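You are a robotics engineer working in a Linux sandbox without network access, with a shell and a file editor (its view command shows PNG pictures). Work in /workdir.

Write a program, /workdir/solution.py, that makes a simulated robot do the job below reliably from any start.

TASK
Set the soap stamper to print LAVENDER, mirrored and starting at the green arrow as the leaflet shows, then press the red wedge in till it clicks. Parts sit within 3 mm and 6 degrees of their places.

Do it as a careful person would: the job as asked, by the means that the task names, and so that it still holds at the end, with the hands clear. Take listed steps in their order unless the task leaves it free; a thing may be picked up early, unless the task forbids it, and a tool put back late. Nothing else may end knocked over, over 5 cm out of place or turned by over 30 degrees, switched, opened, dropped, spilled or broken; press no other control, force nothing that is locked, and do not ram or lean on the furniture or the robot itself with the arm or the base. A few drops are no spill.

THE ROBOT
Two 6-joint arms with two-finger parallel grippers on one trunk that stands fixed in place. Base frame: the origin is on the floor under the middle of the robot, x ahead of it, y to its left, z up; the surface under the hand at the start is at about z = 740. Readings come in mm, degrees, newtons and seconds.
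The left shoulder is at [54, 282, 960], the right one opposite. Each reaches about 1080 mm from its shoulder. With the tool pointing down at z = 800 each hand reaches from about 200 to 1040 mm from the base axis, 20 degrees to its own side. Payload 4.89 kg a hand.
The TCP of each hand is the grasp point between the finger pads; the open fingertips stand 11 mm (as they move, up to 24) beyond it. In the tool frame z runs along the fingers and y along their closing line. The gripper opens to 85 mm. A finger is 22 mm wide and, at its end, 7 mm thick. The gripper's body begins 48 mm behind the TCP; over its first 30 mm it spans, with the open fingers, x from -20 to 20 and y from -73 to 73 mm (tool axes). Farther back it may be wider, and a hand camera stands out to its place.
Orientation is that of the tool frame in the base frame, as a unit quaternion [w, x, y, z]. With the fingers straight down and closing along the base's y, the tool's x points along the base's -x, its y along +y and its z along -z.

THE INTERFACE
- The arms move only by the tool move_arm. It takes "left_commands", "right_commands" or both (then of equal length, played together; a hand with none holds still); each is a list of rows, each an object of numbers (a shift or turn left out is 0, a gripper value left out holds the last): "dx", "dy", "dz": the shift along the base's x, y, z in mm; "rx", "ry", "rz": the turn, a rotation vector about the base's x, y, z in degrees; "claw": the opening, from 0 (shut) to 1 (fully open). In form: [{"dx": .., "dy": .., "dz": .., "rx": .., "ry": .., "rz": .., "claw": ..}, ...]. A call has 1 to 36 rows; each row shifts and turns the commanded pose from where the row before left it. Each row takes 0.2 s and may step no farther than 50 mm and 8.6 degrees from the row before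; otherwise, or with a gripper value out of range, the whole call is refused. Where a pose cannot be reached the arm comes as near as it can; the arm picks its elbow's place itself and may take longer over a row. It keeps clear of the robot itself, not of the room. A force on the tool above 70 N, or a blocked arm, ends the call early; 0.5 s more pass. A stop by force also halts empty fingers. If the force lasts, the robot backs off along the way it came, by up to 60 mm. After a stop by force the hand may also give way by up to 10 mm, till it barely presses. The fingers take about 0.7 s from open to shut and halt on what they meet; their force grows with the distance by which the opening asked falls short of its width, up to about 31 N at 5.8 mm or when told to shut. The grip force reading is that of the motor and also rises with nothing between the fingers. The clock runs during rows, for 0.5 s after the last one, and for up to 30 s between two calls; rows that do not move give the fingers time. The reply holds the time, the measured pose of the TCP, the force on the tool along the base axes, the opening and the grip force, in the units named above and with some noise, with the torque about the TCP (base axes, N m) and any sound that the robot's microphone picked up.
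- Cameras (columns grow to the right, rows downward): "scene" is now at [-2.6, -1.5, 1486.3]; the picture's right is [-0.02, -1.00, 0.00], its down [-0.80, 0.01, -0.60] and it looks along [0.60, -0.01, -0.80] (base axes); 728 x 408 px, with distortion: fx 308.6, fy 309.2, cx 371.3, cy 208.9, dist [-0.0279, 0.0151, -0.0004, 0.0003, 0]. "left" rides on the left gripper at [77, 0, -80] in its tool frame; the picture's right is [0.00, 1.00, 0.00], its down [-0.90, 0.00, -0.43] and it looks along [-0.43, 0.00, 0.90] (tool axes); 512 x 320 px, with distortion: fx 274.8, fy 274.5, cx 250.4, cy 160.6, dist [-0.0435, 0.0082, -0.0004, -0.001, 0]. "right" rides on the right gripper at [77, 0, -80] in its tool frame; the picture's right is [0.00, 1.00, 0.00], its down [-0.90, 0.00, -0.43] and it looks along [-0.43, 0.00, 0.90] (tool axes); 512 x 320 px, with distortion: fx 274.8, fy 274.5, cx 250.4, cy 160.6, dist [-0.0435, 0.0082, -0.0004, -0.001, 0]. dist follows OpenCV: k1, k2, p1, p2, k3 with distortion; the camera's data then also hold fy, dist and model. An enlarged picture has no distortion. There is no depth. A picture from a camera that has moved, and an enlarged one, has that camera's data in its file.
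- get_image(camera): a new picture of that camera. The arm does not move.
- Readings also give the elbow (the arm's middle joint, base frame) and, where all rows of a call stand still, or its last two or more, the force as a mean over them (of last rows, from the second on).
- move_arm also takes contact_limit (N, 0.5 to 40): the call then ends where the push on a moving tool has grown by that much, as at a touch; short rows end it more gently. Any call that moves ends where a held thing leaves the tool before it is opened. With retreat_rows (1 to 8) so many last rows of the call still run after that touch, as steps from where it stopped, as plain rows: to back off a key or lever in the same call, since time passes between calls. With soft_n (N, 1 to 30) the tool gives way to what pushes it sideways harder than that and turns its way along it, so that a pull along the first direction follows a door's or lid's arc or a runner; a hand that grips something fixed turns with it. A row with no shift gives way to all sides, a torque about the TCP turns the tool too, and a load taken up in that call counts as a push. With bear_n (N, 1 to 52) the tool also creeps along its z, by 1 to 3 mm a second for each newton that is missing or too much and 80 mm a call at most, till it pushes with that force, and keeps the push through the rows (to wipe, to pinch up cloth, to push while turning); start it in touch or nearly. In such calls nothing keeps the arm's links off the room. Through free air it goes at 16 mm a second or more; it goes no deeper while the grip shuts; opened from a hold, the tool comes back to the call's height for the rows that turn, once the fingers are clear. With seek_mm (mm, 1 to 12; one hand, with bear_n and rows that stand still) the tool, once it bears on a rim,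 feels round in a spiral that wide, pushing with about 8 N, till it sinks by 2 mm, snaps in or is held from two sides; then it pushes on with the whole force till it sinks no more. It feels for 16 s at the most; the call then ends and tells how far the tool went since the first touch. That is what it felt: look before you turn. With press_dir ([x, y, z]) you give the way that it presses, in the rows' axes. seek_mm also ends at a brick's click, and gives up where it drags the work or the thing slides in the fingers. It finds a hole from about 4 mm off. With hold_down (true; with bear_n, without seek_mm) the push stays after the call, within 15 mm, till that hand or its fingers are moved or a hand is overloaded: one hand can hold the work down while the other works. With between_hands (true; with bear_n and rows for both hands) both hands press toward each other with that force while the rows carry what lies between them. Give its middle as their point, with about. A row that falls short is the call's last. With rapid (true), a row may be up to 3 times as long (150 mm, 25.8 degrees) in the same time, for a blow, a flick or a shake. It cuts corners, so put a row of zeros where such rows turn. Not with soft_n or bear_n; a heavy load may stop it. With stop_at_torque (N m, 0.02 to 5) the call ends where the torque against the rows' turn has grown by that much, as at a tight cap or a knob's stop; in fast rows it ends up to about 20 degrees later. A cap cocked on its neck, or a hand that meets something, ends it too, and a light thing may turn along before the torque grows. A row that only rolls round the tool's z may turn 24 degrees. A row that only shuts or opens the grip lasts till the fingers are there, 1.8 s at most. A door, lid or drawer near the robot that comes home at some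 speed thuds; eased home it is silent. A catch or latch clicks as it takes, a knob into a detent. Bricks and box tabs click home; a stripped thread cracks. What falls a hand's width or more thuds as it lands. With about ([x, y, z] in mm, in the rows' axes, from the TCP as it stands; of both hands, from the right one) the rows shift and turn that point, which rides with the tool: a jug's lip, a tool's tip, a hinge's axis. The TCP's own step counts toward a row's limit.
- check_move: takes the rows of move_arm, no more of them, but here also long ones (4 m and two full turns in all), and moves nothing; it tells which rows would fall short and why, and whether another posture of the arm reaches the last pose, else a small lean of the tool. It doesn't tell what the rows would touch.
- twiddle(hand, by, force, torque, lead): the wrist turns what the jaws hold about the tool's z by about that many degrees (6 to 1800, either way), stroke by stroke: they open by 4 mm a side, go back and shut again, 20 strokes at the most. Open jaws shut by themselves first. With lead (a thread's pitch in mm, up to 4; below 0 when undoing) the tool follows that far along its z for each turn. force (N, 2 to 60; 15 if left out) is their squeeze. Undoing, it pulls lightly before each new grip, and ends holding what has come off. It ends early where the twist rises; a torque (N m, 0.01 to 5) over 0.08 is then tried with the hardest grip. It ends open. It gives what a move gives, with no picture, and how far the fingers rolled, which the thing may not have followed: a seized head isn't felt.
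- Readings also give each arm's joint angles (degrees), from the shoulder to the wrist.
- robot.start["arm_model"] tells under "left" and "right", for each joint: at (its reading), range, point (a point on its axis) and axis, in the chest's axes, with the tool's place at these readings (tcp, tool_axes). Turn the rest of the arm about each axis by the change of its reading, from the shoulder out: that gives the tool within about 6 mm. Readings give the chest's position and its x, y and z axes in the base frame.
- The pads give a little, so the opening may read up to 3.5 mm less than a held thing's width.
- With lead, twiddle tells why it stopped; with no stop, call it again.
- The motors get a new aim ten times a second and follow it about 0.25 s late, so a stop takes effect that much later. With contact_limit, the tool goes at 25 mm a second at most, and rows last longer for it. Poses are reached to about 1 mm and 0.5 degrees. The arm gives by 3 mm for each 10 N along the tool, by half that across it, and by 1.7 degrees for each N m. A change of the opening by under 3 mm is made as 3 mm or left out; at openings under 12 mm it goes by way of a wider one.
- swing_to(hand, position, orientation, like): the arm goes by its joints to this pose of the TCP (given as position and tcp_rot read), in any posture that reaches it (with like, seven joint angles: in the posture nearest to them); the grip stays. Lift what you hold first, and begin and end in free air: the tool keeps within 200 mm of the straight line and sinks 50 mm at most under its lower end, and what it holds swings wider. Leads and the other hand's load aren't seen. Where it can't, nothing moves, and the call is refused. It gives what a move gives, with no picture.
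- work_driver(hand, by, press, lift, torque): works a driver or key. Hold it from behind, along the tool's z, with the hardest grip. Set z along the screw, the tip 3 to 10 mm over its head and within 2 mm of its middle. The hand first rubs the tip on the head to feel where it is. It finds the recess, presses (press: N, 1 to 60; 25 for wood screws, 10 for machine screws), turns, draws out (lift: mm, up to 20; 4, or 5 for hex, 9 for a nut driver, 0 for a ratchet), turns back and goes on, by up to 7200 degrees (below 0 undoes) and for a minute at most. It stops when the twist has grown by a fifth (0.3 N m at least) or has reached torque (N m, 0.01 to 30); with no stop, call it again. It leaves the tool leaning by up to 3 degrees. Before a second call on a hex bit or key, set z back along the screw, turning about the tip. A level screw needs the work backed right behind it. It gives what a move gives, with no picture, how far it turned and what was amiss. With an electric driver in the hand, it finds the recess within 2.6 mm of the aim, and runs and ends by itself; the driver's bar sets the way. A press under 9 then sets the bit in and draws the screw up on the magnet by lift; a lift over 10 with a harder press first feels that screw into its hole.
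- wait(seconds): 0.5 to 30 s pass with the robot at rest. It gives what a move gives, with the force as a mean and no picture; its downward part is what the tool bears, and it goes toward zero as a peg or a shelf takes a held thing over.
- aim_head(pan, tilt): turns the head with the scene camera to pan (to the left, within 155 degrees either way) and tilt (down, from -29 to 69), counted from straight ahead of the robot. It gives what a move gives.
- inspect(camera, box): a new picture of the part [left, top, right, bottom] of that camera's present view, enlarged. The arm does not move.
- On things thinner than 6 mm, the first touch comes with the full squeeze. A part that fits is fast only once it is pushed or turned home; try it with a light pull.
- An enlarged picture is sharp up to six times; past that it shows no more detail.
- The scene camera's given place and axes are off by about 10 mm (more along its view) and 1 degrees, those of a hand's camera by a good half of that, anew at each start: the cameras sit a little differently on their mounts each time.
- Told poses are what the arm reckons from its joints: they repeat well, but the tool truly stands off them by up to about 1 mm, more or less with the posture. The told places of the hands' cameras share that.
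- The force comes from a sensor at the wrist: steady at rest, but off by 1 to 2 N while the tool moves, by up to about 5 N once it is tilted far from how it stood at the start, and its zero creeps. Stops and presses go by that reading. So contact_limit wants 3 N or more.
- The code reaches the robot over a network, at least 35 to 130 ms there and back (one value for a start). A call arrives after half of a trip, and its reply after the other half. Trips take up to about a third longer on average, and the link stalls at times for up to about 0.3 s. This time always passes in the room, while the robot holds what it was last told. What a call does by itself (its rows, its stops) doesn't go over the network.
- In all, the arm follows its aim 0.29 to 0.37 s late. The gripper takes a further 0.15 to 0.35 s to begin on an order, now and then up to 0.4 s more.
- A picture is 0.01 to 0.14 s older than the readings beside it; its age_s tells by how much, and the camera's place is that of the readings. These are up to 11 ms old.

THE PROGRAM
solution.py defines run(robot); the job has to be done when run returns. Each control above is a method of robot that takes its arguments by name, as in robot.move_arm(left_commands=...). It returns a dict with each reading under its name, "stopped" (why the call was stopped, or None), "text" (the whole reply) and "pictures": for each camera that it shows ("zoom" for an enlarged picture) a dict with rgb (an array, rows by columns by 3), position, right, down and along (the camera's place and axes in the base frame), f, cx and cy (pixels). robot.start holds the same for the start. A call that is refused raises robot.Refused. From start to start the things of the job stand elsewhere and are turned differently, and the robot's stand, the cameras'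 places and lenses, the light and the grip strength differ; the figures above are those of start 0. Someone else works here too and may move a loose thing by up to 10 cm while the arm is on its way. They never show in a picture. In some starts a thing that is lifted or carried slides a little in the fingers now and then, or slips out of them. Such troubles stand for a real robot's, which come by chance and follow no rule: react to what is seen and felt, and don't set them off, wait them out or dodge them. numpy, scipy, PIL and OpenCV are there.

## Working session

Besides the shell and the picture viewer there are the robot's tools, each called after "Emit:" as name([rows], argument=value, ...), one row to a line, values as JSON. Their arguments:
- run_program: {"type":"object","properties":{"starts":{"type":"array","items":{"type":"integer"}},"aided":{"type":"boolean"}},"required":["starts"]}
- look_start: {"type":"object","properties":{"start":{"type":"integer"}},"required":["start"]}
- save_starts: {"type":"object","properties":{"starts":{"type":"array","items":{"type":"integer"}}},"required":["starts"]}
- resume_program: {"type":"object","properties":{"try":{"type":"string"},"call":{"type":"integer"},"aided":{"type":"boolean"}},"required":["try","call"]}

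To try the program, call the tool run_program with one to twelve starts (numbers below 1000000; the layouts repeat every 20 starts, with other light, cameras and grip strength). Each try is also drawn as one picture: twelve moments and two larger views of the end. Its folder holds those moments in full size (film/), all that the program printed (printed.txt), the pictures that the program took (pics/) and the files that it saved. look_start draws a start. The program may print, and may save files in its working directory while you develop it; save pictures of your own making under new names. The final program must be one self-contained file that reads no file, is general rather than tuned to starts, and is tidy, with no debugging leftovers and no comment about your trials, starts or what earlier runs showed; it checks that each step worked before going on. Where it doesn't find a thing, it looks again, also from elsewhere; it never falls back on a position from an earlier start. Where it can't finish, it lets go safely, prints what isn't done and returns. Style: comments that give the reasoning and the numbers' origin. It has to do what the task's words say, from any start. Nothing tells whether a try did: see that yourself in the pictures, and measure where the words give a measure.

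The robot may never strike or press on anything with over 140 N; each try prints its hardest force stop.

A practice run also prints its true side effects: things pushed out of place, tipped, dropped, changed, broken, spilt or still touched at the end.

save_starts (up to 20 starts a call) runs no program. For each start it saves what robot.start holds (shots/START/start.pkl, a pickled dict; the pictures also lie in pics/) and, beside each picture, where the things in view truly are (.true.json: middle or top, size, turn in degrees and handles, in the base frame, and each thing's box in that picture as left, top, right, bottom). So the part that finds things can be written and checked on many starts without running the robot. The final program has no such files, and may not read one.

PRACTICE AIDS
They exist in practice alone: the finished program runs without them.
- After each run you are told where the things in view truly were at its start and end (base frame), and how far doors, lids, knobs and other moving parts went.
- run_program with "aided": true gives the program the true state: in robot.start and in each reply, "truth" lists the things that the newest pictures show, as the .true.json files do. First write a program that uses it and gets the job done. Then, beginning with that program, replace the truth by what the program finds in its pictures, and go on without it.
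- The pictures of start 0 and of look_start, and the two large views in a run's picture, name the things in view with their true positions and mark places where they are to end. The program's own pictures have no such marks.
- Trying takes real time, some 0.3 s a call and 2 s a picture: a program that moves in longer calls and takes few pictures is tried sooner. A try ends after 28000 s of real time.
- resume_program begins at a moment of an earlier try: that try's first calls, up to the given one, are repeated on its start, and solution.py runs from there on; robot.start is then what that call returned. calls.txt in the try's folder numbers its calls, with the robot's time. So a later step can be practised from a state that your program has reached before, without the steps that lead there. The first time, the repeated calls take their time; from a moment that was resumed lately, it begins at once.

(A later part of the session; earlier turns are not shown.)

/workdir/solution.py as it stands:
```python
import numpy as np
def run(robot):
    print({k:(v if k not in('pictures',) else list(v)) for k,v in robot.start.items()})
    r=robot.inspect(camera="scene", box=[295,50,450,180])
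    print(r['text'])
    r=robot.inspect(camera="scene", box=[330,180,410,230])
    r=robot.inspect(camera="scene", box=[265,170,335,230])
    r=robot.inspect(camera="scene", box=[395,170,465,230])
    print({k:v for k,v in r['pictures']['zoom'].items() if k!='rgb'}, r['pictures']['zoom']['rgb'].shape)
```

View /workdir/runs/002_start0/pics/001_zoom.png

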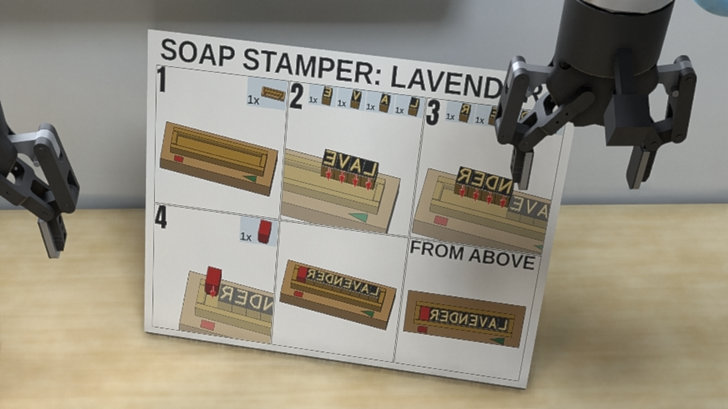

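View /workdir/runs/002_start0/pics/002_zoom.png

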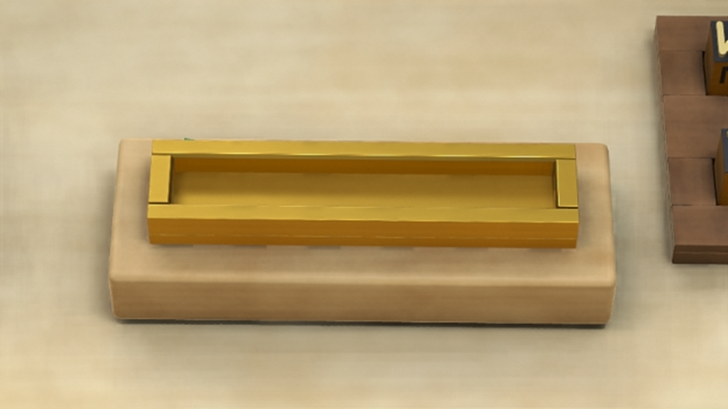

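View /workdir/runs/002_start0/pics/004_zoom.png

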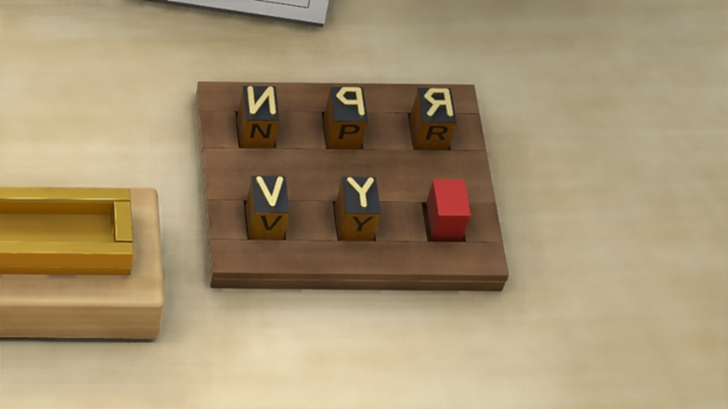

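View /workdir/runs/002_start0/film.png

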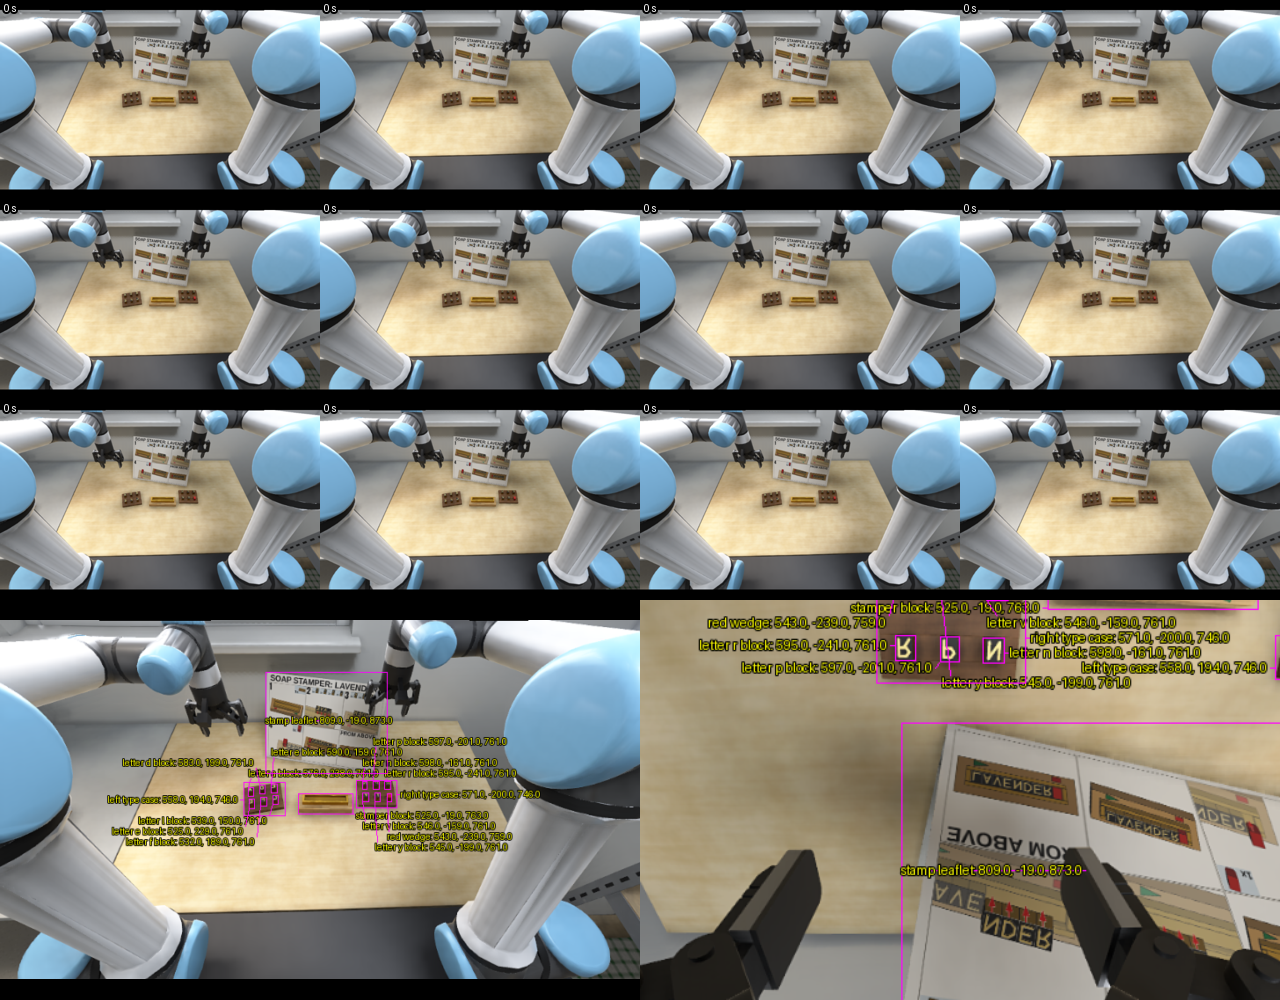

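```bash
cd /workdir; cat > /tmp/a.py <<'EOF'
import json,pickle,numpy as np
for s in range(20):
    t=json.load(open(f'shots/{s}/pics/000_scene.true.json'))['things']
    st=pickle.load(open(f'shots/{s}/start.pkl','rb'))
    print(s, st['left_position'],st['right_position'],st['chest position'],st['head pan, tilt'],st['left_tcp_rot'],st['right_tcp_rot'])
    d={}
    for x in t:
        if 'letter' not in x['name'] : print('    ',x['name'],x['centre'],x['size'],x['yaw'],x['foot_top_z'])
    for c in ('left','right'):
        cs=[x for x in t if x['name']==c+' type case']
        if not cs: continue
        cs=cs[0]
        a=np.radians(cs['yaw']);R=np.array([[np.cos(a),-np.sin(a)],[np.sin(a),np.cos(a)]])
        o=[]
        for x in t:
            if 'letter' in x['name'] or 'wedge' in x['name']:
                p=R.T@(np.array(x['centre'][:2])-cs['centre'][:2])
                if np.abs(p).max()<70:o.append((round(p[1]/26),round(p[0]/40),x['name'].split()[1],np.round(p).astype(int).tolist(),x['yaw']-cs['yaw']))
        print('      ',c,[x[2:] for x in sorted(o)])
EOF
python3 /tmp/a.py
```

```text
0 [591.8, 261.9, 1009.4] [658.6, -203.5, 1019.3] [-0.2, 0.1, 959.9] [-1.0, 52.9] [0.0, 0.0, 1.0, 0.0] [0.0, 0.0, 1.0, 0.0]
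     stamper block [525.0, -19.0, 763.0] [180.0, 64.0, 46.0] 88.0 [740.0, 786.0]
     red wedge [543.0, -239.0, 759.0] [14.0, 20.0, 23.0] -92.0 [748.0, 771.0]
     left type case [558.0, 194.0, 746.0] [130.0, 110.0, 13.0] -80.0 [740.0, 753.0]
     right type case [571.0, -200.0, 746.0] [130.0, 110.0, 13.0] -92.0 [740.0, 753.0]
     stamp leaflet [809.0, -19.0, 873.0] [420.0, 193.0, 265.0] -103.0 [740.0, 1005.0]
       left [('e', [-40, -26], 0.0), ('f', [0, -26], 0.0), ('l', [40, -26], 0.0), ('a', [-40, 25], 0.0), ('d', [-1, 25], 0.0), ('e', [40, 25], 0.0)]
       right [('v', [-40, -26], 0.0), ('y', [0, -26], 0.0), ('wedge', [40, -27], 0.0), ('n', [-40, 26], 0.0), ('p', [0, 26], 0.0), ('r', [40, 25], 0.0)]
1 [636.4, 404.1, 1053.1] [539.7, -148.4, 1070.8] [0.1, 0.2, 959.9] [-5.5, 53.7] [0.0, 0.0, 1.0, 0.0] [0.0, -0.001, 1.0, 0.0]
     stamper block [532.0, -43.0, 763.0] [180.0, 64.0, 46.0] -29.0 [740.0, 786.0]
     red wedge [525.0, -242.0, 759.0] [14.0, 20.0, 23.0] -92.0 [748.0, 771.0]
     right type case [553.0, -203.0, 746.0] [130.0, 110.0, 13.0] -92.0 [740.0, 753.0]
     stamp leaflet [787.0, -79.0, 873.0] [420.0, 193.0, 265.0] -92.0 [740.0, 1005.0]
     left type case [551.0, 190.0, 746.0] [130.0, 110.0, 13.0] -94.0 [740.0, 753.0]
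       left [('e', [-40, -26], 0.0), ('f', [0, -26], 0.0), ('l', [40, -26], 0.0), ('a', [-40, 26], 0.0), ('d', [0, 26], 0.0), ('e', [40, 26], 0.0)]
       right [('v', [-40, -26], 0.0), ('y', [0, -26], 0.0), ('wedge', [40, -27], 0.0), ('n', [-40, 26], 0.0), ('p', [-1, 25], 0.0), ('r', [39, 25], 0.0)]
2 [673.0, 421.4, 1022.8] [529.3, -184.2, 1065.8] [-0.0, -0.1, 959.9] [1.3, 51.3] [0.0, 0.0, 1.0, 0.0] [0.0, 0.0, 1.0, 0.0]
     stamper block [561.0, 3.0, 763.0] [180.0, 64.0, 46.0] 95.0 [740.0, 786.0]
     red wedge [552.0, -246.0, 759.0] [14.0, 20.0, 23.0] -88.0 [748.0, 771.0]
     right type case [576.0, -205.0, 746.0] [130.0, 110.0, 13.0] -88.0 [740.0, 753.0]
     left type case [562.0, 195.0, 746.0] [130.0, 110.0, 13.0] -90.0 [740.0, 753.0]
     stamp leaflet [812.0, 39.0, 873.0] [420.0, 193.0, 265.0] -85.0 [740.0, 1005.0]
       left [('e', [-40, -26], 0.0), ('f', [0, -26], 0.0), ('l', [40, -26], 0.0), ('a', [-40, 26], 0.0), ('d', [0, 26], 0.0), ('e', [40, 26], 0.0)]
       right [('v', [-40, -27], 0.0), ('y', [0, -26], 0.0), ('wedge', [40, -25], 0.0), ('n', [-40, 25], 0.0), ('p', [0, 26], 0.0), ('r', [40, 27], 0.0)]
3 [639.9, 422.5, 1076.1] [669.8, -175.7, 1025.0] [-0.0, 0.1, 960.0] [1.0, 51.5] [0.0, 0.0, 1.0, 0.0] [0.0, 0.0, 1.0, 0.0]
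     stamper block [570.0, -30.0, 763.0] [180.0, 64.0, 46.0] 122.0 [740.0, 786.0]
     red wedge [536.0, -250.0, 759.0] [14.0, 20.0, 23.0] -85.0 [748.0, 771.0]
     stamp leaflet [790.0, -65.0, 873.0] [420.0, 193.0, 265.0] -95.0 [740.0, 1005.0]
     right type case [558.0, -208.0, 746.0] [130.0, 110.0, 13.0] -85.0 [740.0, 753.0]
     left type case [553.0, 191.0, 746.0] [130.0, 110.0, 13.0] -83.0 [740.0, 753.0]
       left [('e', [-39, -25], 0.0), ('f', [0, -25], 0.0), ('l', [40, -25], 0.0), ('a', [-40, 26], 0.0), ('d', [0, 26], 0.0), ('e', [41, 26], 0.0)]
       right [('v', [-39, -26], 0.0), ('y', [1, -26], 0.0), ('wedge', [40, -26], 0.0), ('n', [-40, 26], 0.0), ('p', [0, 26], 0.0), ('r', [40, 26], 0.0)]
4 [563.1, 197.9, 1033.2] [596.3, -316.3, 1074.1] [-0.1, 0.0, 960.0] [-6.8, 49.7] [0.0, -0.001, 1.0, 0.0] [0.0, 0.0, 1.0, 0.0]
     stamper block [595.0, -106.0, 763.0] [180.0, 64.0, 46.0] -85.0 [740.0, 786.0]
     red wedge [596.0, -336.0, 759.0] [14.0, 20.0, 23.0] -92.0 [748.0, 771.0]
     left type case [604.0, 96.0, 746.0] [130.0, 110.0, 13.0] -77.0 [740.0, 753.0]
     right type case [623.0, -297.0, 746.0] [130.0, 110.0, 13.0] -92.0 [740.0, 753.0]
     stamp leaflet [838.0, -81.0, 873.0] [420.0, 193.0, 265.0] -87.0 [740.0, 1005.0]
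       left [('e', [-40, -26], 0.0), ('f', [0, -26], 0.0), ('l', [40, -26], 0.0), ('a', [-40, 27], 0.0), ('d', [0, 27], 0.0), ('e', [40, 27], 0.0)]
       right [('v', [-40, -25], 0.0), ('y', [0, -26], 0.0), ('wedge', [40, -26], 0.0), ('n', [-40, 27], 0.0), ('p', [0, 26], 0.0), ('r', [40, 26], 0.0)]
5 [694.0, 401.5, 1057.4] [532.5, -175.6, 1047.2] [-0.0, 0.0, 960.0] [-1.1, 49.2] [0.0, 0.0, 1.0, -0.001] [0.0, 0.0, 1.0, 0.0]
     stamper block [657.0, 15.0, 763.0] [180.0, 64.0, 46.0] 48.0 [740.0, 786.0]
     red wedge [628.0, -200.0, 759.0] [14.0, 20.0, 23.0] -89.0 [748.0, 771.0]
     right type case [653.0, -159.0, 746.0] [130.0, 110.0, 13.0] -89.0 [740.0, 753.0]
     left type case [653.0, 250.0, 746.0] [130.0, 110.0, 13.0] -92.0 [740.0, 753.0]
       left [('e', [-40, -26], 0.0), ('f', [0, -26], 0.0), ('l', [40, -27], 0.0), ('a', [-40, 26], 0.0), ('d', [0, 26], 0.0), ('e', [40, 25], 0.0)]
       right [('v', [-39, -26], 0.0), ('y', [1, -26], 0.0), ('wedge', [41, -26], 0.0), ('n', [-40, 26], 0.0), ('p', [0, 26], 0.0), ('r', [40, 26], 0.0)]
6 [532.0, 374.1, 1096.1] [546.5, -125.5, 1049.7] [0.0, -0.2, 960.1] [7.1, 53.7] [0.0, -0.001, 1.0, 0.001] [0.0, 0.0, 1.0, 0.0]
     stamper block [558.0, -14.0, 763.0] [180.0, 64.0, 46.0] 50.0 [740.0, 786.0]
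     red wedge [537.0, -246.0, 759.0] [14.0, 20.0, 23.0] -97.0 [748.0, 771.0]
     right type case [568.0, -210.0, 746.0] [130.0, 110.0, 13.0] -97.0 [740.0, 753.0]
     stamp leaflet [827.0, -38.0, 873.0] [420.0, 193.0, 265.0] -80.0 [740.0, 1005.0]
     left type case [573.0, 199.0, 746.0] [130.0, 110.0, 13.0] -88.0 [740.0, 753.0]
       left [('e', [-40, -26], 0.0), ('f', [0, -26], 0.0), ('l', [40, -25], 0.0), ('a', [-40, 26], 0.0), ('d', [0, 26], 0.0), ('e', [40, 27], 0.0)]
       right [('v', [-40, -26], 0.0), ('y', [0, -26], 0.0), ('wedge', [40, -26], 0.0), ('n', [-40, 25], 0.0), ('p', [0, 25], 0.0), ('r', [39, 26], 0.0)]
7 [660.2, 260.2, 1070.5] [660.7, -270.0, 1071.6] [-0.0, -0.1, 960.1] [-12.5, 53.4] [0.0, 0.0, 1.0, 0.0] [0.0, 0.0, 1.0, 0.0]
     stamper block [565.0, -36.0, 763.0] [180.0, 64.0, 46.0] -164.0 [740.0, 786.0]
     red wedge [536.0, -295.0, 759.0] [14.0, 20.0, 23.0] -90.0 [748.0, 771.0]
     right type case [562.0, -255.0, 746.0] [130.0, 110.0, 13.0] -90.0 [740.0, 753.0]
     stamp leaflet [782.0, -62.0, 873.0] [420.0, 193.0, 265.0] -88.0 [740.0, 1005.0]
     left type case [559.0, 141.0, 746.0] [130.0, 110.0, 13.0] -95.0 [740.0, 753.0]
       left [('e', [-40, -26], 0.0), ('f', [0, -26], 0.0), ('l', [40, -27], 0.0), ('a', [-39, 26], 0.0), ('d', [1, 26], 0.0), ('e', [40, 26], 0.0)]
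       right [('v', [-40, -26], 0.0), ('y', [0, -26], 0.0), ('wedge', [40, -26], 0.0), ('n', [-40, 26], 0.0), ('p', [0, 26], 0.0), ('r', [40, 26], 0.0)]
8 [660.4, 425.3, 1056.7] [539.3, -153.4, 1052.2] [-0.0, 0.1, 960.0] [4.3, 51.9] [0.001, 0.001, 1.0, 0.0] [0.0, 0.0, 1.0, 0.0]
     stamper block [578.0, -28.0, 763.0] [180.0, 64.0, 46.0] 155.0 [740.0, 786.0]
     red wedge [548.0, -242.0, 759.0] [14.0, 20.0, 23.0] -86.0 [748.0, 771.0]
     right type case [571.0, -200.0, 746.0] [130.0, 110.0, 13.0] -86.0 [740.0, 753.0]
     left type case [562.0, 191.0, 746.0] [130.0, 110.0, 13.0] -93.0 [740.0, 753.0]
     stamp leaflet [811.0, 73.0, 873.0] [420.0, 193.0, 265.0] -88.0 [740.0, 1005.0]
       left [('e', [-41, -26], 0.0), ('f', [-1, -26], 0.0), ('l', [39, -26], 0.0), ('a', [-40, 26], 0.0), ('d', [0, 26], 0.0), ('e', [40, 26], 0.0)]
       right [('v', [-40, -26], 0.0), ('y', [0, -26], 0.0), ('wedge', [40, -26], 0.0), ('n', [-40, 26], 0.0), ('p', [0, 26], 0.0), ('r', [40, 26], 0.0)]
9 [540.2, 149.8, 1018.5] [520.6, -208.1, 1092.3] [-0.1, 0.0, 960.1] [-11.4, 50.0] [0.0, 0.0, 1.0, 0.0] [0.0, 0.0, 1.0, 0.0]
     stamper block [615.0, -101.0, 763.0] [180.0, 64.0, 46.0] -6.0 [740.0, 786.0]
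     red wedge [598.0, -345.0, 759.0] [14.0, 20.0, 23.0] -80.0 [748.0, 771.0]
     left type case [598.0, 94.0, 746.0] [130.0, 110.0, 13.0] -88.0 [740.0, 753.0]
     right type case [616.0, -301.0, 746.0] [130.0, 110.0, 13.0] -80.0 [740.0, 753.0]
     stamp leaflet [839.0, -8.0, 873.0] [420.0, 193.0, 265.0] -89.0 [740.0, 1005.0]
       left [('e', [-40, -26], 0.0), ('f', [0, -26], 0.0), ('l', [40, -26], 0.0), ('a', [-40, 26], 0.0), ('d', [0, 26], 0.0), ('e', [40, 26], 0.0)]
       right [('v', [-40, -25], 0.0), ('y', [1, -25], 0.0), ('wedge', [40, -25], 0.0), ('n', [-40, 26], 0.0), ('p', [1, 26], 0.0), ('r', [40, 26], 0.0)]
10 [635.7, 378.1, 1067.4] [541.8, -144.7, 1009.8] [0.1, -0.1, 960.0] [2.5, 52.4] [0.0, 0.0, 1.0, 0.0] [0.0, 0.001, 1.0, 0.0]
     stamper block [553.0, -1.0, 763.0] [180.0, 64.0, 46.0] 179.0 [740.0, 786.0]
     red wedge [536.0, -245.0, 759.0] [14.0, 20.0, 23.0] -90.0 [748.0, 771.0]
     right type case [562.0, -205.0, 746.0] [130.0, 110.0, 13.0] -90.0 [740.0, 753.0]
     stamp leaflet [807.0, 15.0, 873.0] [420.0, 193.0, 265.0] -83.0 [740.0, 1005.0]
     left type case [566.0, 201.0, 746.0] [130.0, 110.0, 13.0] -91.0 [740.0, 753.0]
       left [('e', [-41, -26], 0.0), ('f', [-1, -26], 0.0), ('l', [39, -26], 0.0), ('a', [-40, 26], 0.0), ('d', [0, 26], 0.0), ('e', [40, 26], 0.0)]
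       right [('v', [-40, -26], 0.0), ('y', [0, -26], 0.0), ('wedge', [40, -26], 0.0), ('n', [-40, 26], 0.0), ('p', [0, 26], 0.0), ('r', [40, 26], 0.0)]
11 [669.2, 450.0, 1094.3] [678.6, -264.2, 992.3] [0.0, -0.0, 960.1] [-3.8, 51.5] [0.0, 0.0, 1.0, 0.0] [0.0, 0.0, 1.0, 0.0]
     stamper block [586.0, -24.0, 763.0] [180.0, 64.0, 46.0] 31.0 [740.0, 786.0]
     red wedge [581.0, -247.0, 759.0] [14.0, 20.0, 23.0] -88.0 [748.0, 771.0]
     right type case [606.0, -206.0, 746.0] [130.0, 110.0, 13.0] -88.0 [740.0, 753.0]
     stamp leaflet [845.0, -88.0, 873.0] [420.0, 193.0, 265.0] -88.0 [740.0, 1005.0]
     left type case [619.0, 197.0, 746.0] [130.0, 110.0, 13.0] -92.0 [740.0, 753.0]
       left [('e', [-40, -26], 0.0), ('f', [0, -26], 0.0), ('l', [40, -26], 0.0), ('a', [-40, 26], 0.0), ('d', [0, 26], 0.0), ('e', [40, 26], 0.0)]
       right [('v', [-40, -27], 0.0), ('y', [0, -26], 0.0), ('wedge', [40, -26], 0.0), ('n', [-40, 25], 0.0), ('p', [0, 26], 0.0), ('r', [40, 26], 0.0)]
12 [570.6, 226.2, 992.1] [569.4, -273.4, 1095.6] [-0.1, -0.0, 959.9] [2.6, 54.8] [0.001, 0.0, 1.0, 0.0] [0.0, 0.0, 1.0, 0.0]
     stamper block [543.0, -36.0, 763.0] [180.0, 64.0, 46.0] -38.0 [740.0, 786.0]
     red wedge [542.0, -294.0, 759.0] [14.0, 20.0, 23.0] -93.0 [748.0, 771.0]
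     left type case [558.0, 146.0, 746.0] [130.0, 110.0, 13.0] -87.0 [740.0, 753.0]
     right type case [570.0, -255.0, 746.0] [130.0, 110.0, 13.0] -93.0 [740.0, 753.0]
     stamp leaflet [821.0, -48.0, 873.0] [420.0, 193.0, 265.0] -85.0 [740.0, 1005.0]
       left [('e', [-40, -26], 0.0), ('f', [0, -26], 0.0), ('l', [40, -25], 0.0), ('a', [-41, 26], 0.0), ('d', [-1, 26], 0.0), ('e', [39, 27], 0.0)]
       right [('v', [-40, -26], 0.0), ('y', [0, -26], 0.0), ('wedge', [40, -26], 0.0), ('n', [-40, 26], 0.0), ('p', [0, 26], 0.0), ('r', [40, 26], 0.0)]
13 [631.5, 365.9, 1087.3] [547.7, -120.8, 1057.2] [0.2, 0.1, 960.1] [0.5, 52.6] [0.0, 0.0, 1.0, 0.0] [0.0, 0.0, 1.0, 0.0]
     stamper block [567.0, -19.0, 763.0] [180.0, 64.0, 46.0] 134.0 [740.0, 786.0]
     red wedge [552.0, -242.0, 759.0] [14.0, 20.0, 23.0] -85.0 [748.0, 771.0]
     right type case [575.0, -200.0, 746.0] [130.0, 110.0, 13.0] -85.0 [740.0, 753.0]
     left type case [557.0, 192.0, 746.0] [130.0, 110.0, 13.0] -95.0 [740.0, 753.0]
     stamp leaflet [834.0, 40.0, 873.0] [420.0, 193.0, 265.0] -84.0 [740.0, 1005.0]
       left [('e', [-41, -26], 0.0), ('f', [-1, -26], 0.0), ('l', [39, -26], 0.0), ('a', [-40, 27], 0.0), ('d', [0, 26], 0.0), ('e', [40, 26], 0.0)]
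       right [('v', [-40, -27], 0.0), ('y', [0, -26], 0.0), ('wedge', [40, -27], 0.0), ('n', [-40, 26], 0.0), ('p', [0, 26], 0.0), ('r', [39, 26], 0.0)]
14 [682.5, 316.8, 1075.3] [631.5, -220.5, 1051.8] [0.1, -0.1, 960.1] [-2.6, 48.8] [0.0, 0.0, 1.0, 0.0] [0.0, 0.0, 1.0, 0.0]
     stamper block [636.0, -1.0, 763.0] [180.0, 64.0, 46.0] 180.0 [740.0, 786.0]
     red wedge [647.0, -247.0, 759.0] [14.0, 20.0, 23.0] -92.0 [748.0, 771.0]
     right type case [675.0, -208.0, 746.0] [130.0, 110.0, 13.0] -92.0 [740.0, 753.0]
     left type case [668.0, 190.0, 746.0] [130.0, 110.0, 13.0] -94.0 [740.0, 753.0]
     stamp leaflet [903.0, -47.0, 873.0] [420.0, 193.0, 265.0] -88.0 [740.0, 1005.0]
       left [('e', [-40, -26], 0.0), ('f', [0, -26], 0.0), ('l', [40, -26], 0.0), ('a', [-40, 26], 0.0), ('d', [0, 26], 0.0), ('e', [40, 26], 0.0)]
       right [('v', [-40, -26], 0.0), ('y', [0, -26], 0.0), ('wedge', [40, -27], 0.0), ('n', [-41, 26], 0.0), ('p', [-1, 26], 0.0), ('r', [39, 25], 0.0)]
15 [565.3, 273.2, 1059.6] [645.1, -213.6, 1040.5] [0.0, -0.1, 959.8] [-4.4, 52.7] [-0.001, 0.0, 1.0, 0.0] [-0.001, 0.001, 1.0, 0.001]
     stamper block [550.0, 14.0, 763.0] [180.0, 64.0, 46.0] -82.0 [740.0, 786.0]
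     red wedge [523.0, -237.0, 759.0] [14.0, 20.0, 23.0] -105.0 [748.0, 771.0]
     right type case [559.0, -205.0, 746.0] [130.0, 110.0, 13.0] -105.0 [740.0, 753.0]
     left type case [562.0, 195.0, 746.0] [130.0, 110.0, 13.0] -90.0 [740.0, 753.0]
     stamp leaflet [839.0, 2.0, 873.0] [420.0, 193.0, 265.0] -98.0 [740.0, 1005.0]
       left [('e', [-40, -26], 0.0), ('f', [0, -26], 0.0), ('l', [40, -26], 0.0), ('a', [-40, 26], 0.0), ('d', [0, 26], 0.0), ('e', [40, 26], 0.0)]
       right [('v', [-40, -26], 0.0), ('y', [0, -26], 0.0), ('wedge', [40, -26], 0.0), ('n', [-40, 26], 0.0), ('p', [0, 26], 0.0), ('r', [41, 25], 0.0)]
16 [675.4, 429.6, 1022.6] [663.0, -190.0, 1046.0] [-0.1, -0.1, 960.0] [4.3, 52.8] [0.0, 0.0, 1.0, 0.0] [0.0, -0.001, 1.0, 0.0]
     stamper block [530.0, -15.0, 763.0] [180.0, 64.0, 46.0] -95.0 [740.0, 786.0]
     red wedge [549.0, -245.0, 759.0] [14.0, 20.0, 23.0] -91.0 [748.0, 771.0]
     right type case [575.0, -205.0, 746.0] [130.0, 110.0, 13.0] -91.0 [740.0, 753.0]
     left type case [553.0, 195.0, 746.0] [130.0, 110.0, 13.0] -92.0 [740.0, 753.0]
     stamp leaflet [811.0, 95.0, 873.0] [420.0, 193.0, 265.0] -101.0 [740.0, 1005.0]
       left [('e', [-40, -25], 0.0), ('f', [0, -26], 0.0), ('l', [40, -26], 0.0), ('a', [-40, 27], 0.0), ('d', [0, 26], 0.0), ('e', [40, 26], 0.0)]
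       right [('v', [-40, -26], 0.0), ('y', [0, -26], 0.0), ('wedge', [40, -25], 0.0), ('n', [-39, 26], 0.0), ('p', [1, 26], 0.0), ('r', [41, 27], 0.0)]
17 [579.1, 302.2, 1012.7] [593.7, -156.5, 1060.3] [-0.1, -0.2, 959.9] [6.3, 52.9] [0.0, 0.0, 1.0, 0.001] [0.0, 0.0, 1.0, 0.0]
     stamper block [578.0, 3.0, 763.0] [180.0, 64.0, 46.0] 47.0 [740.0, 786.0]
     red wedge [552.0, -252.0, 759.0] [14.0, 20.0, 23.0] -79.0 [748.0, 771.0]
     left type case [569.0, 191.0, 746.0] [130.0, 110.0, 13.0] -95.0 [740.0, 753.0]
     right type case [570.0, -208.0, 746.0] [130.0, 110.0, 13.0] -79.0 [740.0, 753.0]
     stamp leaflet [838.0, -88.0, 873.0] [420.0, 193.0, 265.0] -87.0 [740.0, 1005.0]
       left [('e', [-41, -26], 0.0), ('f', [-1, -26], 0.0), ('l', [39, -26], 0.0), ('a', [-40, 26], 0.0), ('d', [0, 26], 0.0), ('e', [40, 26], 0.0)]
       right [('v', [-41, -26], 0.0), ('y', [-1, -26], 0.0), ('wedge', [40, -26], 0.0), ('n', [-41, 26], 0.0), ('p', [0, 26], 0.0), ('r', [40, 26], 0.0)]
18 [571.6, 399.9, 1051.6] [553.9, -88.4, 1067.3] [0.1, 0.2, 960.0] [6.2, 51.5] [-0.001, 0.0, 1.0, -0.001] [0.0, 0.0, 1.0, 0.0]
     stamper block [583.0, 43.0, 763.0] [180.0, 64.0, 46.0] -165.0 [740.0, 786.0]
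     red wedge [593.0, -199.0, 759.0] [14.0, 20.0, 23.0] -84.0 [748.0, 771.0]
     right type case [615.0, -157.0, 746.0] [130.0, 110.0, 13.0] -84.0 [740.0, 753.0]
     left type case [625.0, 242.0, 746.0] [130.0, 110.0, 13.0] -96.0 [740.0, 753.0]
     stamp leaflet [842.0, 89.0, 873.0] [420.0, 193.0, 265.0] -88.0 [740.0, 1005.0]
       left [('e', [-39, -26], 0.0), ('f', [1, -26], 0.0), ('l', [40, -26], 0.0), ('a', [-40, 26], 0.0), ('d', [0, 26], 0.0), ('e', [40, 26], 0.0)]
       right [('v', [-40, -26], 0.0), ('y', [-1, -26], 0.0), ('wedge', [39, -26], 0.0), ('n', [-40, 26], 0.0), ('p', [0, 26], 0.0), ('r', [40, 26], 0.0)]
19 [628.2, 374.4, 1100.5] [619.6, -248.2, 1091.7] [0.1, -0.2, 960.0] [7.1, 54.4] [0.0, 0.0, 1.0, 0.0] [0.0, 0.001, 1.0, 0.002]
     stamper block [568.0, -7.0, 763.0] [180.0, 64.0, 46.0] -56.0 [740.0, 786.0]
     red wedge [527.0, -240.0, 759.0] [14.0, 20.0, 23.0] -89.0 [748.0, 771.0]
     right type case [552.0, -200.0, 746.0] [130.0, 110.0, 13.0] -89.0 [740.0, 753.0]
     left type case [564.0, 189.0, 746.0] [130.0, 110.0, 13.0] -91.0 [740.0, 753.0]
     stamp leaflet [811.0, 81.0, 873.0] [420.0, 193.0, 265.0] -80.0 [740.0, 1005.0]
       left [('e', [-40, -26], 0.0), ('f', [0, -26], 0.0), ('l', [40, -26], 0.0), ('a', [-39, 26], 0.0), ('d', [1, 26], 0.0), ('e', [41, 26], 0.0)]
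       right [('v', [-40, -25], 0.0), ('y', [0, -26], 0.0), ('wedge', [40, -26], 0.0), ('n', [-40, 27], 0.0), ('p', [0, 26], 0.0), ('r', [40, 26], 0.0)]
```

```bash
cd /workdir; cat > /tmp/b.py <<'EOF'
import cv2,numpy as np
ims=[cv2.resize(cv2.imread(f'shots/{s}/pics/000_scene.png')[20:290,184:544],None,fx=1,fy=1) for s in range(20)]
cv2.imwrite('pics/all.png',np.vstack([np.hstack(ims[i*5:i*5+5]) for i in range(4)]))
EOF
python3 /tmp/b.py
```

```text
(no output)
```

View /workdir/pics/all.png

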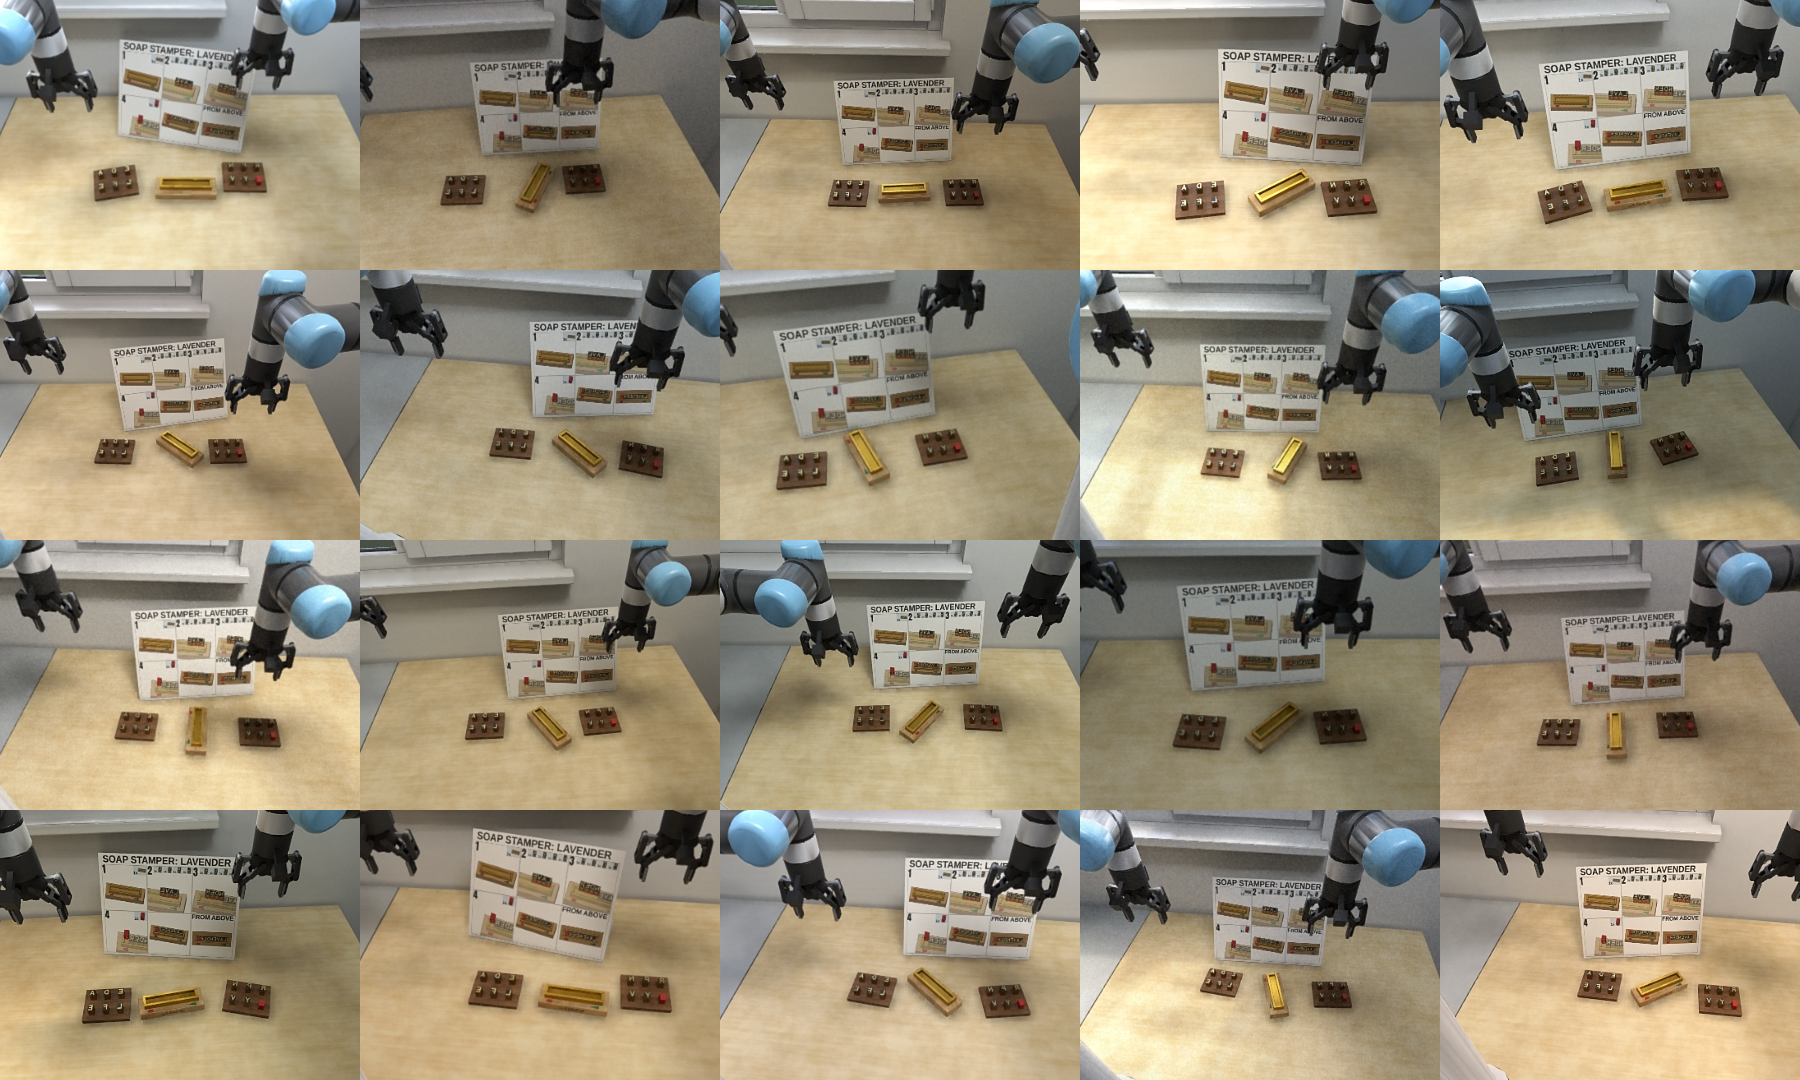

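```bash
cd /workdir; mkdir -p dev; cat > dev/base.py <<'EOF'
import numpy as np, pickle, time
from scipy.spatial.transform import Rotation as Rot
DOWN = Rot.from_quat([0,1,0,0])
def rot_of(r,h):
    w,x,y,z=r[h+'_tcp_rot']; return Rot.from_quat([x,y,z,w])
def tool(yaw,tilt=0,roll=0):
    return Rot.from_euler('z',yaw,degrees=True)*DOWN*Rot.from_euler('y',tilt,degrees=True)*Rot.from_euler('x',roll,degrees=True)
class B:
    def __init__(s,robot):
        s.robot=robot; s.r=robot.start; s.log=[]
    def pos(s,h): return np.array(s.r[h+'_position'])
    def rot(s,h): return rot_of(s.r,h)
    def go(s,h,p,R=None,claw=None,step=35,still=2,**kw):
        d=np.array(p,float)-s.pos(h)
        rv=np.zeros(3) if R is None else (R*s.rot(h).inv()).as_rotvec(degrees=True)
        n=int(max(1,np.ceil(np.linalg.norm(d)/step),np.ceil(np.linalg.norm(rv)/8)))
        rows=[dict(zip(('dx','dy','dz','rx','ry','rz'),map(float,np.r_[d,rv]/n))) for _ in range(n)]
        if claw is not None: rows[0]['claw']=claw
        rows+=[{'dx':0.}]*still
        s.r=s.robot.move_arm(**{h+'_commands':rows},**kw)
        print('go',h,np.round(p,1),'->',s.r[h+'_position'],s.r[h+'_tcp_rot'],s.r[h+'_force'],s.r[h+'_width'],s.r['stopped'],s.r['time'],list(s.r['pictures']),s.r[h+'_joint angles'])
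        return s.r
    def keep(s,tag,r):
        s.log.append((tag,{k:(dict(v) if k=='pictures' else v) for k,v in r.items()}))
    def save(s):
        pickle.dump(s.log,open('log.pkl','wb'))
EOF
cat dev/base.py > solution.py; cat >> solution.py <<'EOF'
def run(robot):
    b=B(robot)
    b.go('left',[560,262,1009])
    b.go('right',[560,-260,1019])
    print(b.r['text'])
    r=robot.inspect(camera='scene',box=[295,50,450,180]);print(r['text'])
    r=robot.inspect(camera='scene',box=[375,130,440,170])
    r=robot.inspect(camera='scene',box=[305,120,370,160])
    b.go('left',[550,-19,860],tool(0))
    b.keep('a',b.r)
    r=robot.inspect(camera='left',box=[0,0,512,320]);b.keep('z',r);print(r['text'])
    b.go('left',[560,-19,830],tool(0))
    b.keep('a',b.r)
    r=robot.inspect(camera='left',box=[0,60,256,220]);b.keep('z',r);print(r['text'])
    r=robot.inspect(camera='left',box=[256,60,512,220]);b.keep('z',r)
    b.go('left',[525,-19,830],tool(90))
    b.keep('a',b.r)
    b.go('left',[525,-19,830],tool(170))
    b.keep('a',b.r)
    b.go('left',[525,-19,830],tool(90),claw=0.35)
    b.go('left',[525,-19,830],tool(0))
    b.go('left',[525,-19,830],tool(-90))
    b.keep('a',b.r)
    b.go('left',[558,194,830],tool(0))
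    b.keep('a',b.r)
    r=robot.inspect(camera='left',box=[128,60,384,220]);b.keep('z',r)
    b.go('left',[558,194,820],tool(-80))
    b.keep('a',b.r)
    r=robot.inspect(camera='left',box=[128,60,384,220]);b.keep('z',r)
    b.go('right',[571,-200,820],tool(-92))
    b.keep('a',b.r)
    r=robot.inspect(camera='right',box=[128,60,384,220]);b.keep('z',r)
    b.save()
EOF
```

```text
(no output)
```

Emit:
run_program(starts=[0], aided=true)

```text
start 0: the program ran to its end; ended at 34 s after 21 calls; force stops 0; side effects: none; picture: runs/003_start0/film.png
truly, at the start (base frame, mm): stamper block middle [525.0, -19.0, 763.0], turned 88.0 degrees; letter l block middle [539.0, 150.0, 761.0], turned -80.0 degrees; letter a block middle [576.0, 238.0, 761.0], turned -80.0 degrees; letter v block middle [546.0, -159.0, 761.0], turned -92.0 degrees; letter e block middle [525.0, 229.0, 761.0], turned -80.0 degrees; letter n block middle [598.0, -161.0, 761.0], turned -92.0 degrees; letter d block middle [583.0, 199.0, 761.0], turned -80.0 degrees; letter e block middle [590.0, 159.0, 761.0], turned -80.0 degrees; letter r block middle [595.0, -241.0, 761.0], turned -92.0 degrees; red wedge middle [543.0, -239.0, 759.0], turned -92.0 degrees; letter f block middle [532.0, 189.0, 761.0], turned -80.0 degrees; letter p block middle [597.0, -201.0, 761.0], turned -92.0 degrees; left type case middle [558.0, 194.0, 746.0], turned -80.0 degrees; letter y block middle [545.0, -199.0, 761.0], turned -92.0 degrees; right type case middle [571.0, -200.0, 746.0], turned -92.0 degrees; stamp leaflet middle [809.0, -19.0, 873.0], turned -103.0 degrees
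truly, at the end (base frame, mm): stamper block middle [525.0, -19.0, 763.0], turned 88.0 degrees; letter l block middle [539.0, 150.0, 761.0], turned -80.0 degrees; letter a block middle [576.0, 238.0, 761.0], turned -80.0 degrees; letter v block middle [546.0, -159.0, 761.0], turned -92.0 degrees; letter e block middle [525.0, 229.0, 761.0], turned -80.0 degrees; letter n block middle [598.0, -161.0, 761.0], turned -92.0 degrees; letter d block middle [583.0, 199.0, 761.0], turned -80.0 degrees; letter e block middle [590.0, 159.0, 761.0], turned -80.0 degrees; letter r block middle [595.0, -241.0, 761.0], turned -92.0 degrees; red wedge middle [543.0, -239.0, 759.0], turned -92.0 degrees; letter y block middle [545.0, -199.0, 761.0], turned -92.0 degrees; letter f block middle [532.0, 189.0, 761.0], turned -80.0 degrees; letter p block middle [597.0, -201.0, 761.0], turned -92.0 degrees; left type case middle [558.0, 194.0, 746.0], turned -80.0 degrees; right type case middle [571.0, -200.0, 746.0], turned -92.0 degrees; stamp leaflet middle [809.0, -19.0, 873.0], turned -103.0 degrees
0]
time: 3.2
left_position: [559.9, 262.0, 1008.4]
left_tcp_rot: [0.0, 0.0, 1.0, 0.0]
left_force: [0.2, 0.4, -0.9]
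left_mean force: [0.4, 0.39, -0.66]
left_wrist_torque: [-0.05, 0.02, 0.0]
left_width: 85.2
left_grip_force: 0.0
left_joint angles: [2.7, 5.2, 0.0, 104.6, 109.8, 90.0, 2.7]
left_elbow: [98.0, 411.0, 1383.2]
right_position: [559.9, -260.0, 1019.0]
right_tcp_rot: [0.0, 0.0, 1.0, 0.0]
right_force: [0.5, 0.2, 0.4]
right_mean force: [-0.24, 0.11, -0.02]
right_wrist_torque: [-0.02, 0.05, 0.01]
right_width: 85.2
right_grip_force: 0.0
right_joint angles: [3.0, 4.7, 0.0, 103.5, 108.3, 90.0, 3.0]
right_elbow: [94.8, -411.1, 1384.1]
right joints allow a turn about the tool's z of: [170.0, -170.0]
chest position: [-0.2, 0.1, 959.9]
chest axes: [[1.0, 0.0, 0.0], [0.0, 1.0, 0.0], [0.0, 0.0, 1.0]]
head pan, tilt: [-1.0, 52.9]
3.12 times; it has an f, cx and cy of its own
go left [550 -19 860] -> [549.5, -19.2, 860.6] [0.0, 0.0, 1.0, 0.0] [0.6, 0.4, -0.6] 85.2 None 6.6 [] [30.1, 31.2, 0.0, 93.1, 124.3, 90.0, 30.1]
0.95 times; it has an f, cx and cy of its own
go left [560 -19 830] -> [560.1, -18.8, 830.5] [0.0, 0.0, 1.0, 0.0] [0.6, -0.1, -0.2] 85.2 None 8.0 [] [29.6, 34.4, 0.0, 93.0, 127.4, 90.0, 29.7]
1.93 times; it has an f, cx and cy of its own
go left [525 -19 830] -> [525.5, -18.9, 830.4] [0.001, -0.707, 0.707, 0.0] [0.5, 0.6, 0.0] 85.2 None 11.7 [] [31.3, 31.7, 0.0, 97.9, 129.5, 90.1, 121.2]
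go left [525 -19 830] -> [525.5, -17.9, 830.4] [-0.001, 0.952, -0.307, -0.001] [0.6, -0.3, -0.4] 85.2 None 14.1 [] [31.2, 31.6, 0.0, 97.9, 129.4, 90.1, 175.3]
go left [525 -19 830] -> [525.4, -19.9, 829.8] [0.002, 0.708, -0.706, -0.001] [0.5, 0.5, -0.2] 30.0 None 16.6 [] [31.2, 31.8, 0.0, 97.7, 129.4, 89.8, 121.4]
go left [525 -19 830] -> [525.6, -18.5, 829.8] [-0.001, 0.001, 1.0, 0.0] [0.2, 0.5, -0.6] 30.0 None 20.1 [] [31.2, 31.7, 0.0, 97.8, 129.4, 90.0, 31.1]
go left [525 -19 830] -> [523.8, -18.6, 829.3] [-0.001, 0.707, 0.707, 0.0] [0.7, -0.1, -0.6] 30.0 None 23.6 [] [31.3, 31.7, 0.0, 98.0, 129.5, 90.0, -58.7]
go left [558 194 830] -> [558.8, 194.1, 830.6] [0.002, 0.003, 1.0, 0.0] [0.5, -0.2, 0.2] 30.0 None 27.2 [] [10.2, 21.8, 0.0, 114.2, 136.2, 90.0, 9.9]
go left [558 194 820] -> [557.7, 194.1, 819.8] [0.0, 0.642, 0.767, 0.001] [0.7, 0.1, 0.0] 30.0 None 30.4 [] [10.3, 22.9, 0.0, 114.7, 137.8, 90.2, -69.5]
go right [ 571 -200  820] -> [570.4, -200.1, 820.0] [0.002, 0.718, 0.696, 0.0] [0.0, -0.4, 0.6] 85.2 None 34.1 [] [9.5, 23.9, 0.0, 113.2, 137.2, 90.2, 101.3]
```

```bash
cd /workdir; ls runs/003_start0/pics runs/003_start0; cat runs/003_start0/calls.txt | cut -c1-200
```

```text
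runs/003_start0:
calls.txt
film
film.png
log.pkl
pics
printed.txt
solution.py

runs/003_start0/pics:
000_left.json
000_left.png
000_right.json
000_right.png
000_scene.json
000_scene.png
003_zoom.json
003_zoom.png
004_zoom.json
004_zoom.png
005_zoom.json
005_zoom.png
008_zoom.json
008_zoom.png
010_zoom.json
010_zoom.png
011_zoom.json
011_zoom.png
021_zoom.json
021_zoom.png
023_zoom.json
023_zoom.png
026_zoom.json
026_zoom.png
1 1.3 s move_arm
2 3.2 s move_arm
3 3.3 s inspect
4 3.4 s inspect
5 3.5 s inspect
6 6.6 s move_arm
7 6.7 s inspect
8 8.0 s move_arm
9 8.1 s inspect
10 8.2 s inspect
11 11.7 s move_arm
12 14.1 s move_arm
13 16.6 s move_arm
14 20.1 s move_arm
15 23.6 s move_arm
16 27.2 s move_arm
17 27.3 s inspect
18 30.4 s move_arm
19 30.6 s inspect
20 34.1 s move_arm
21 34.2 s inspect
```

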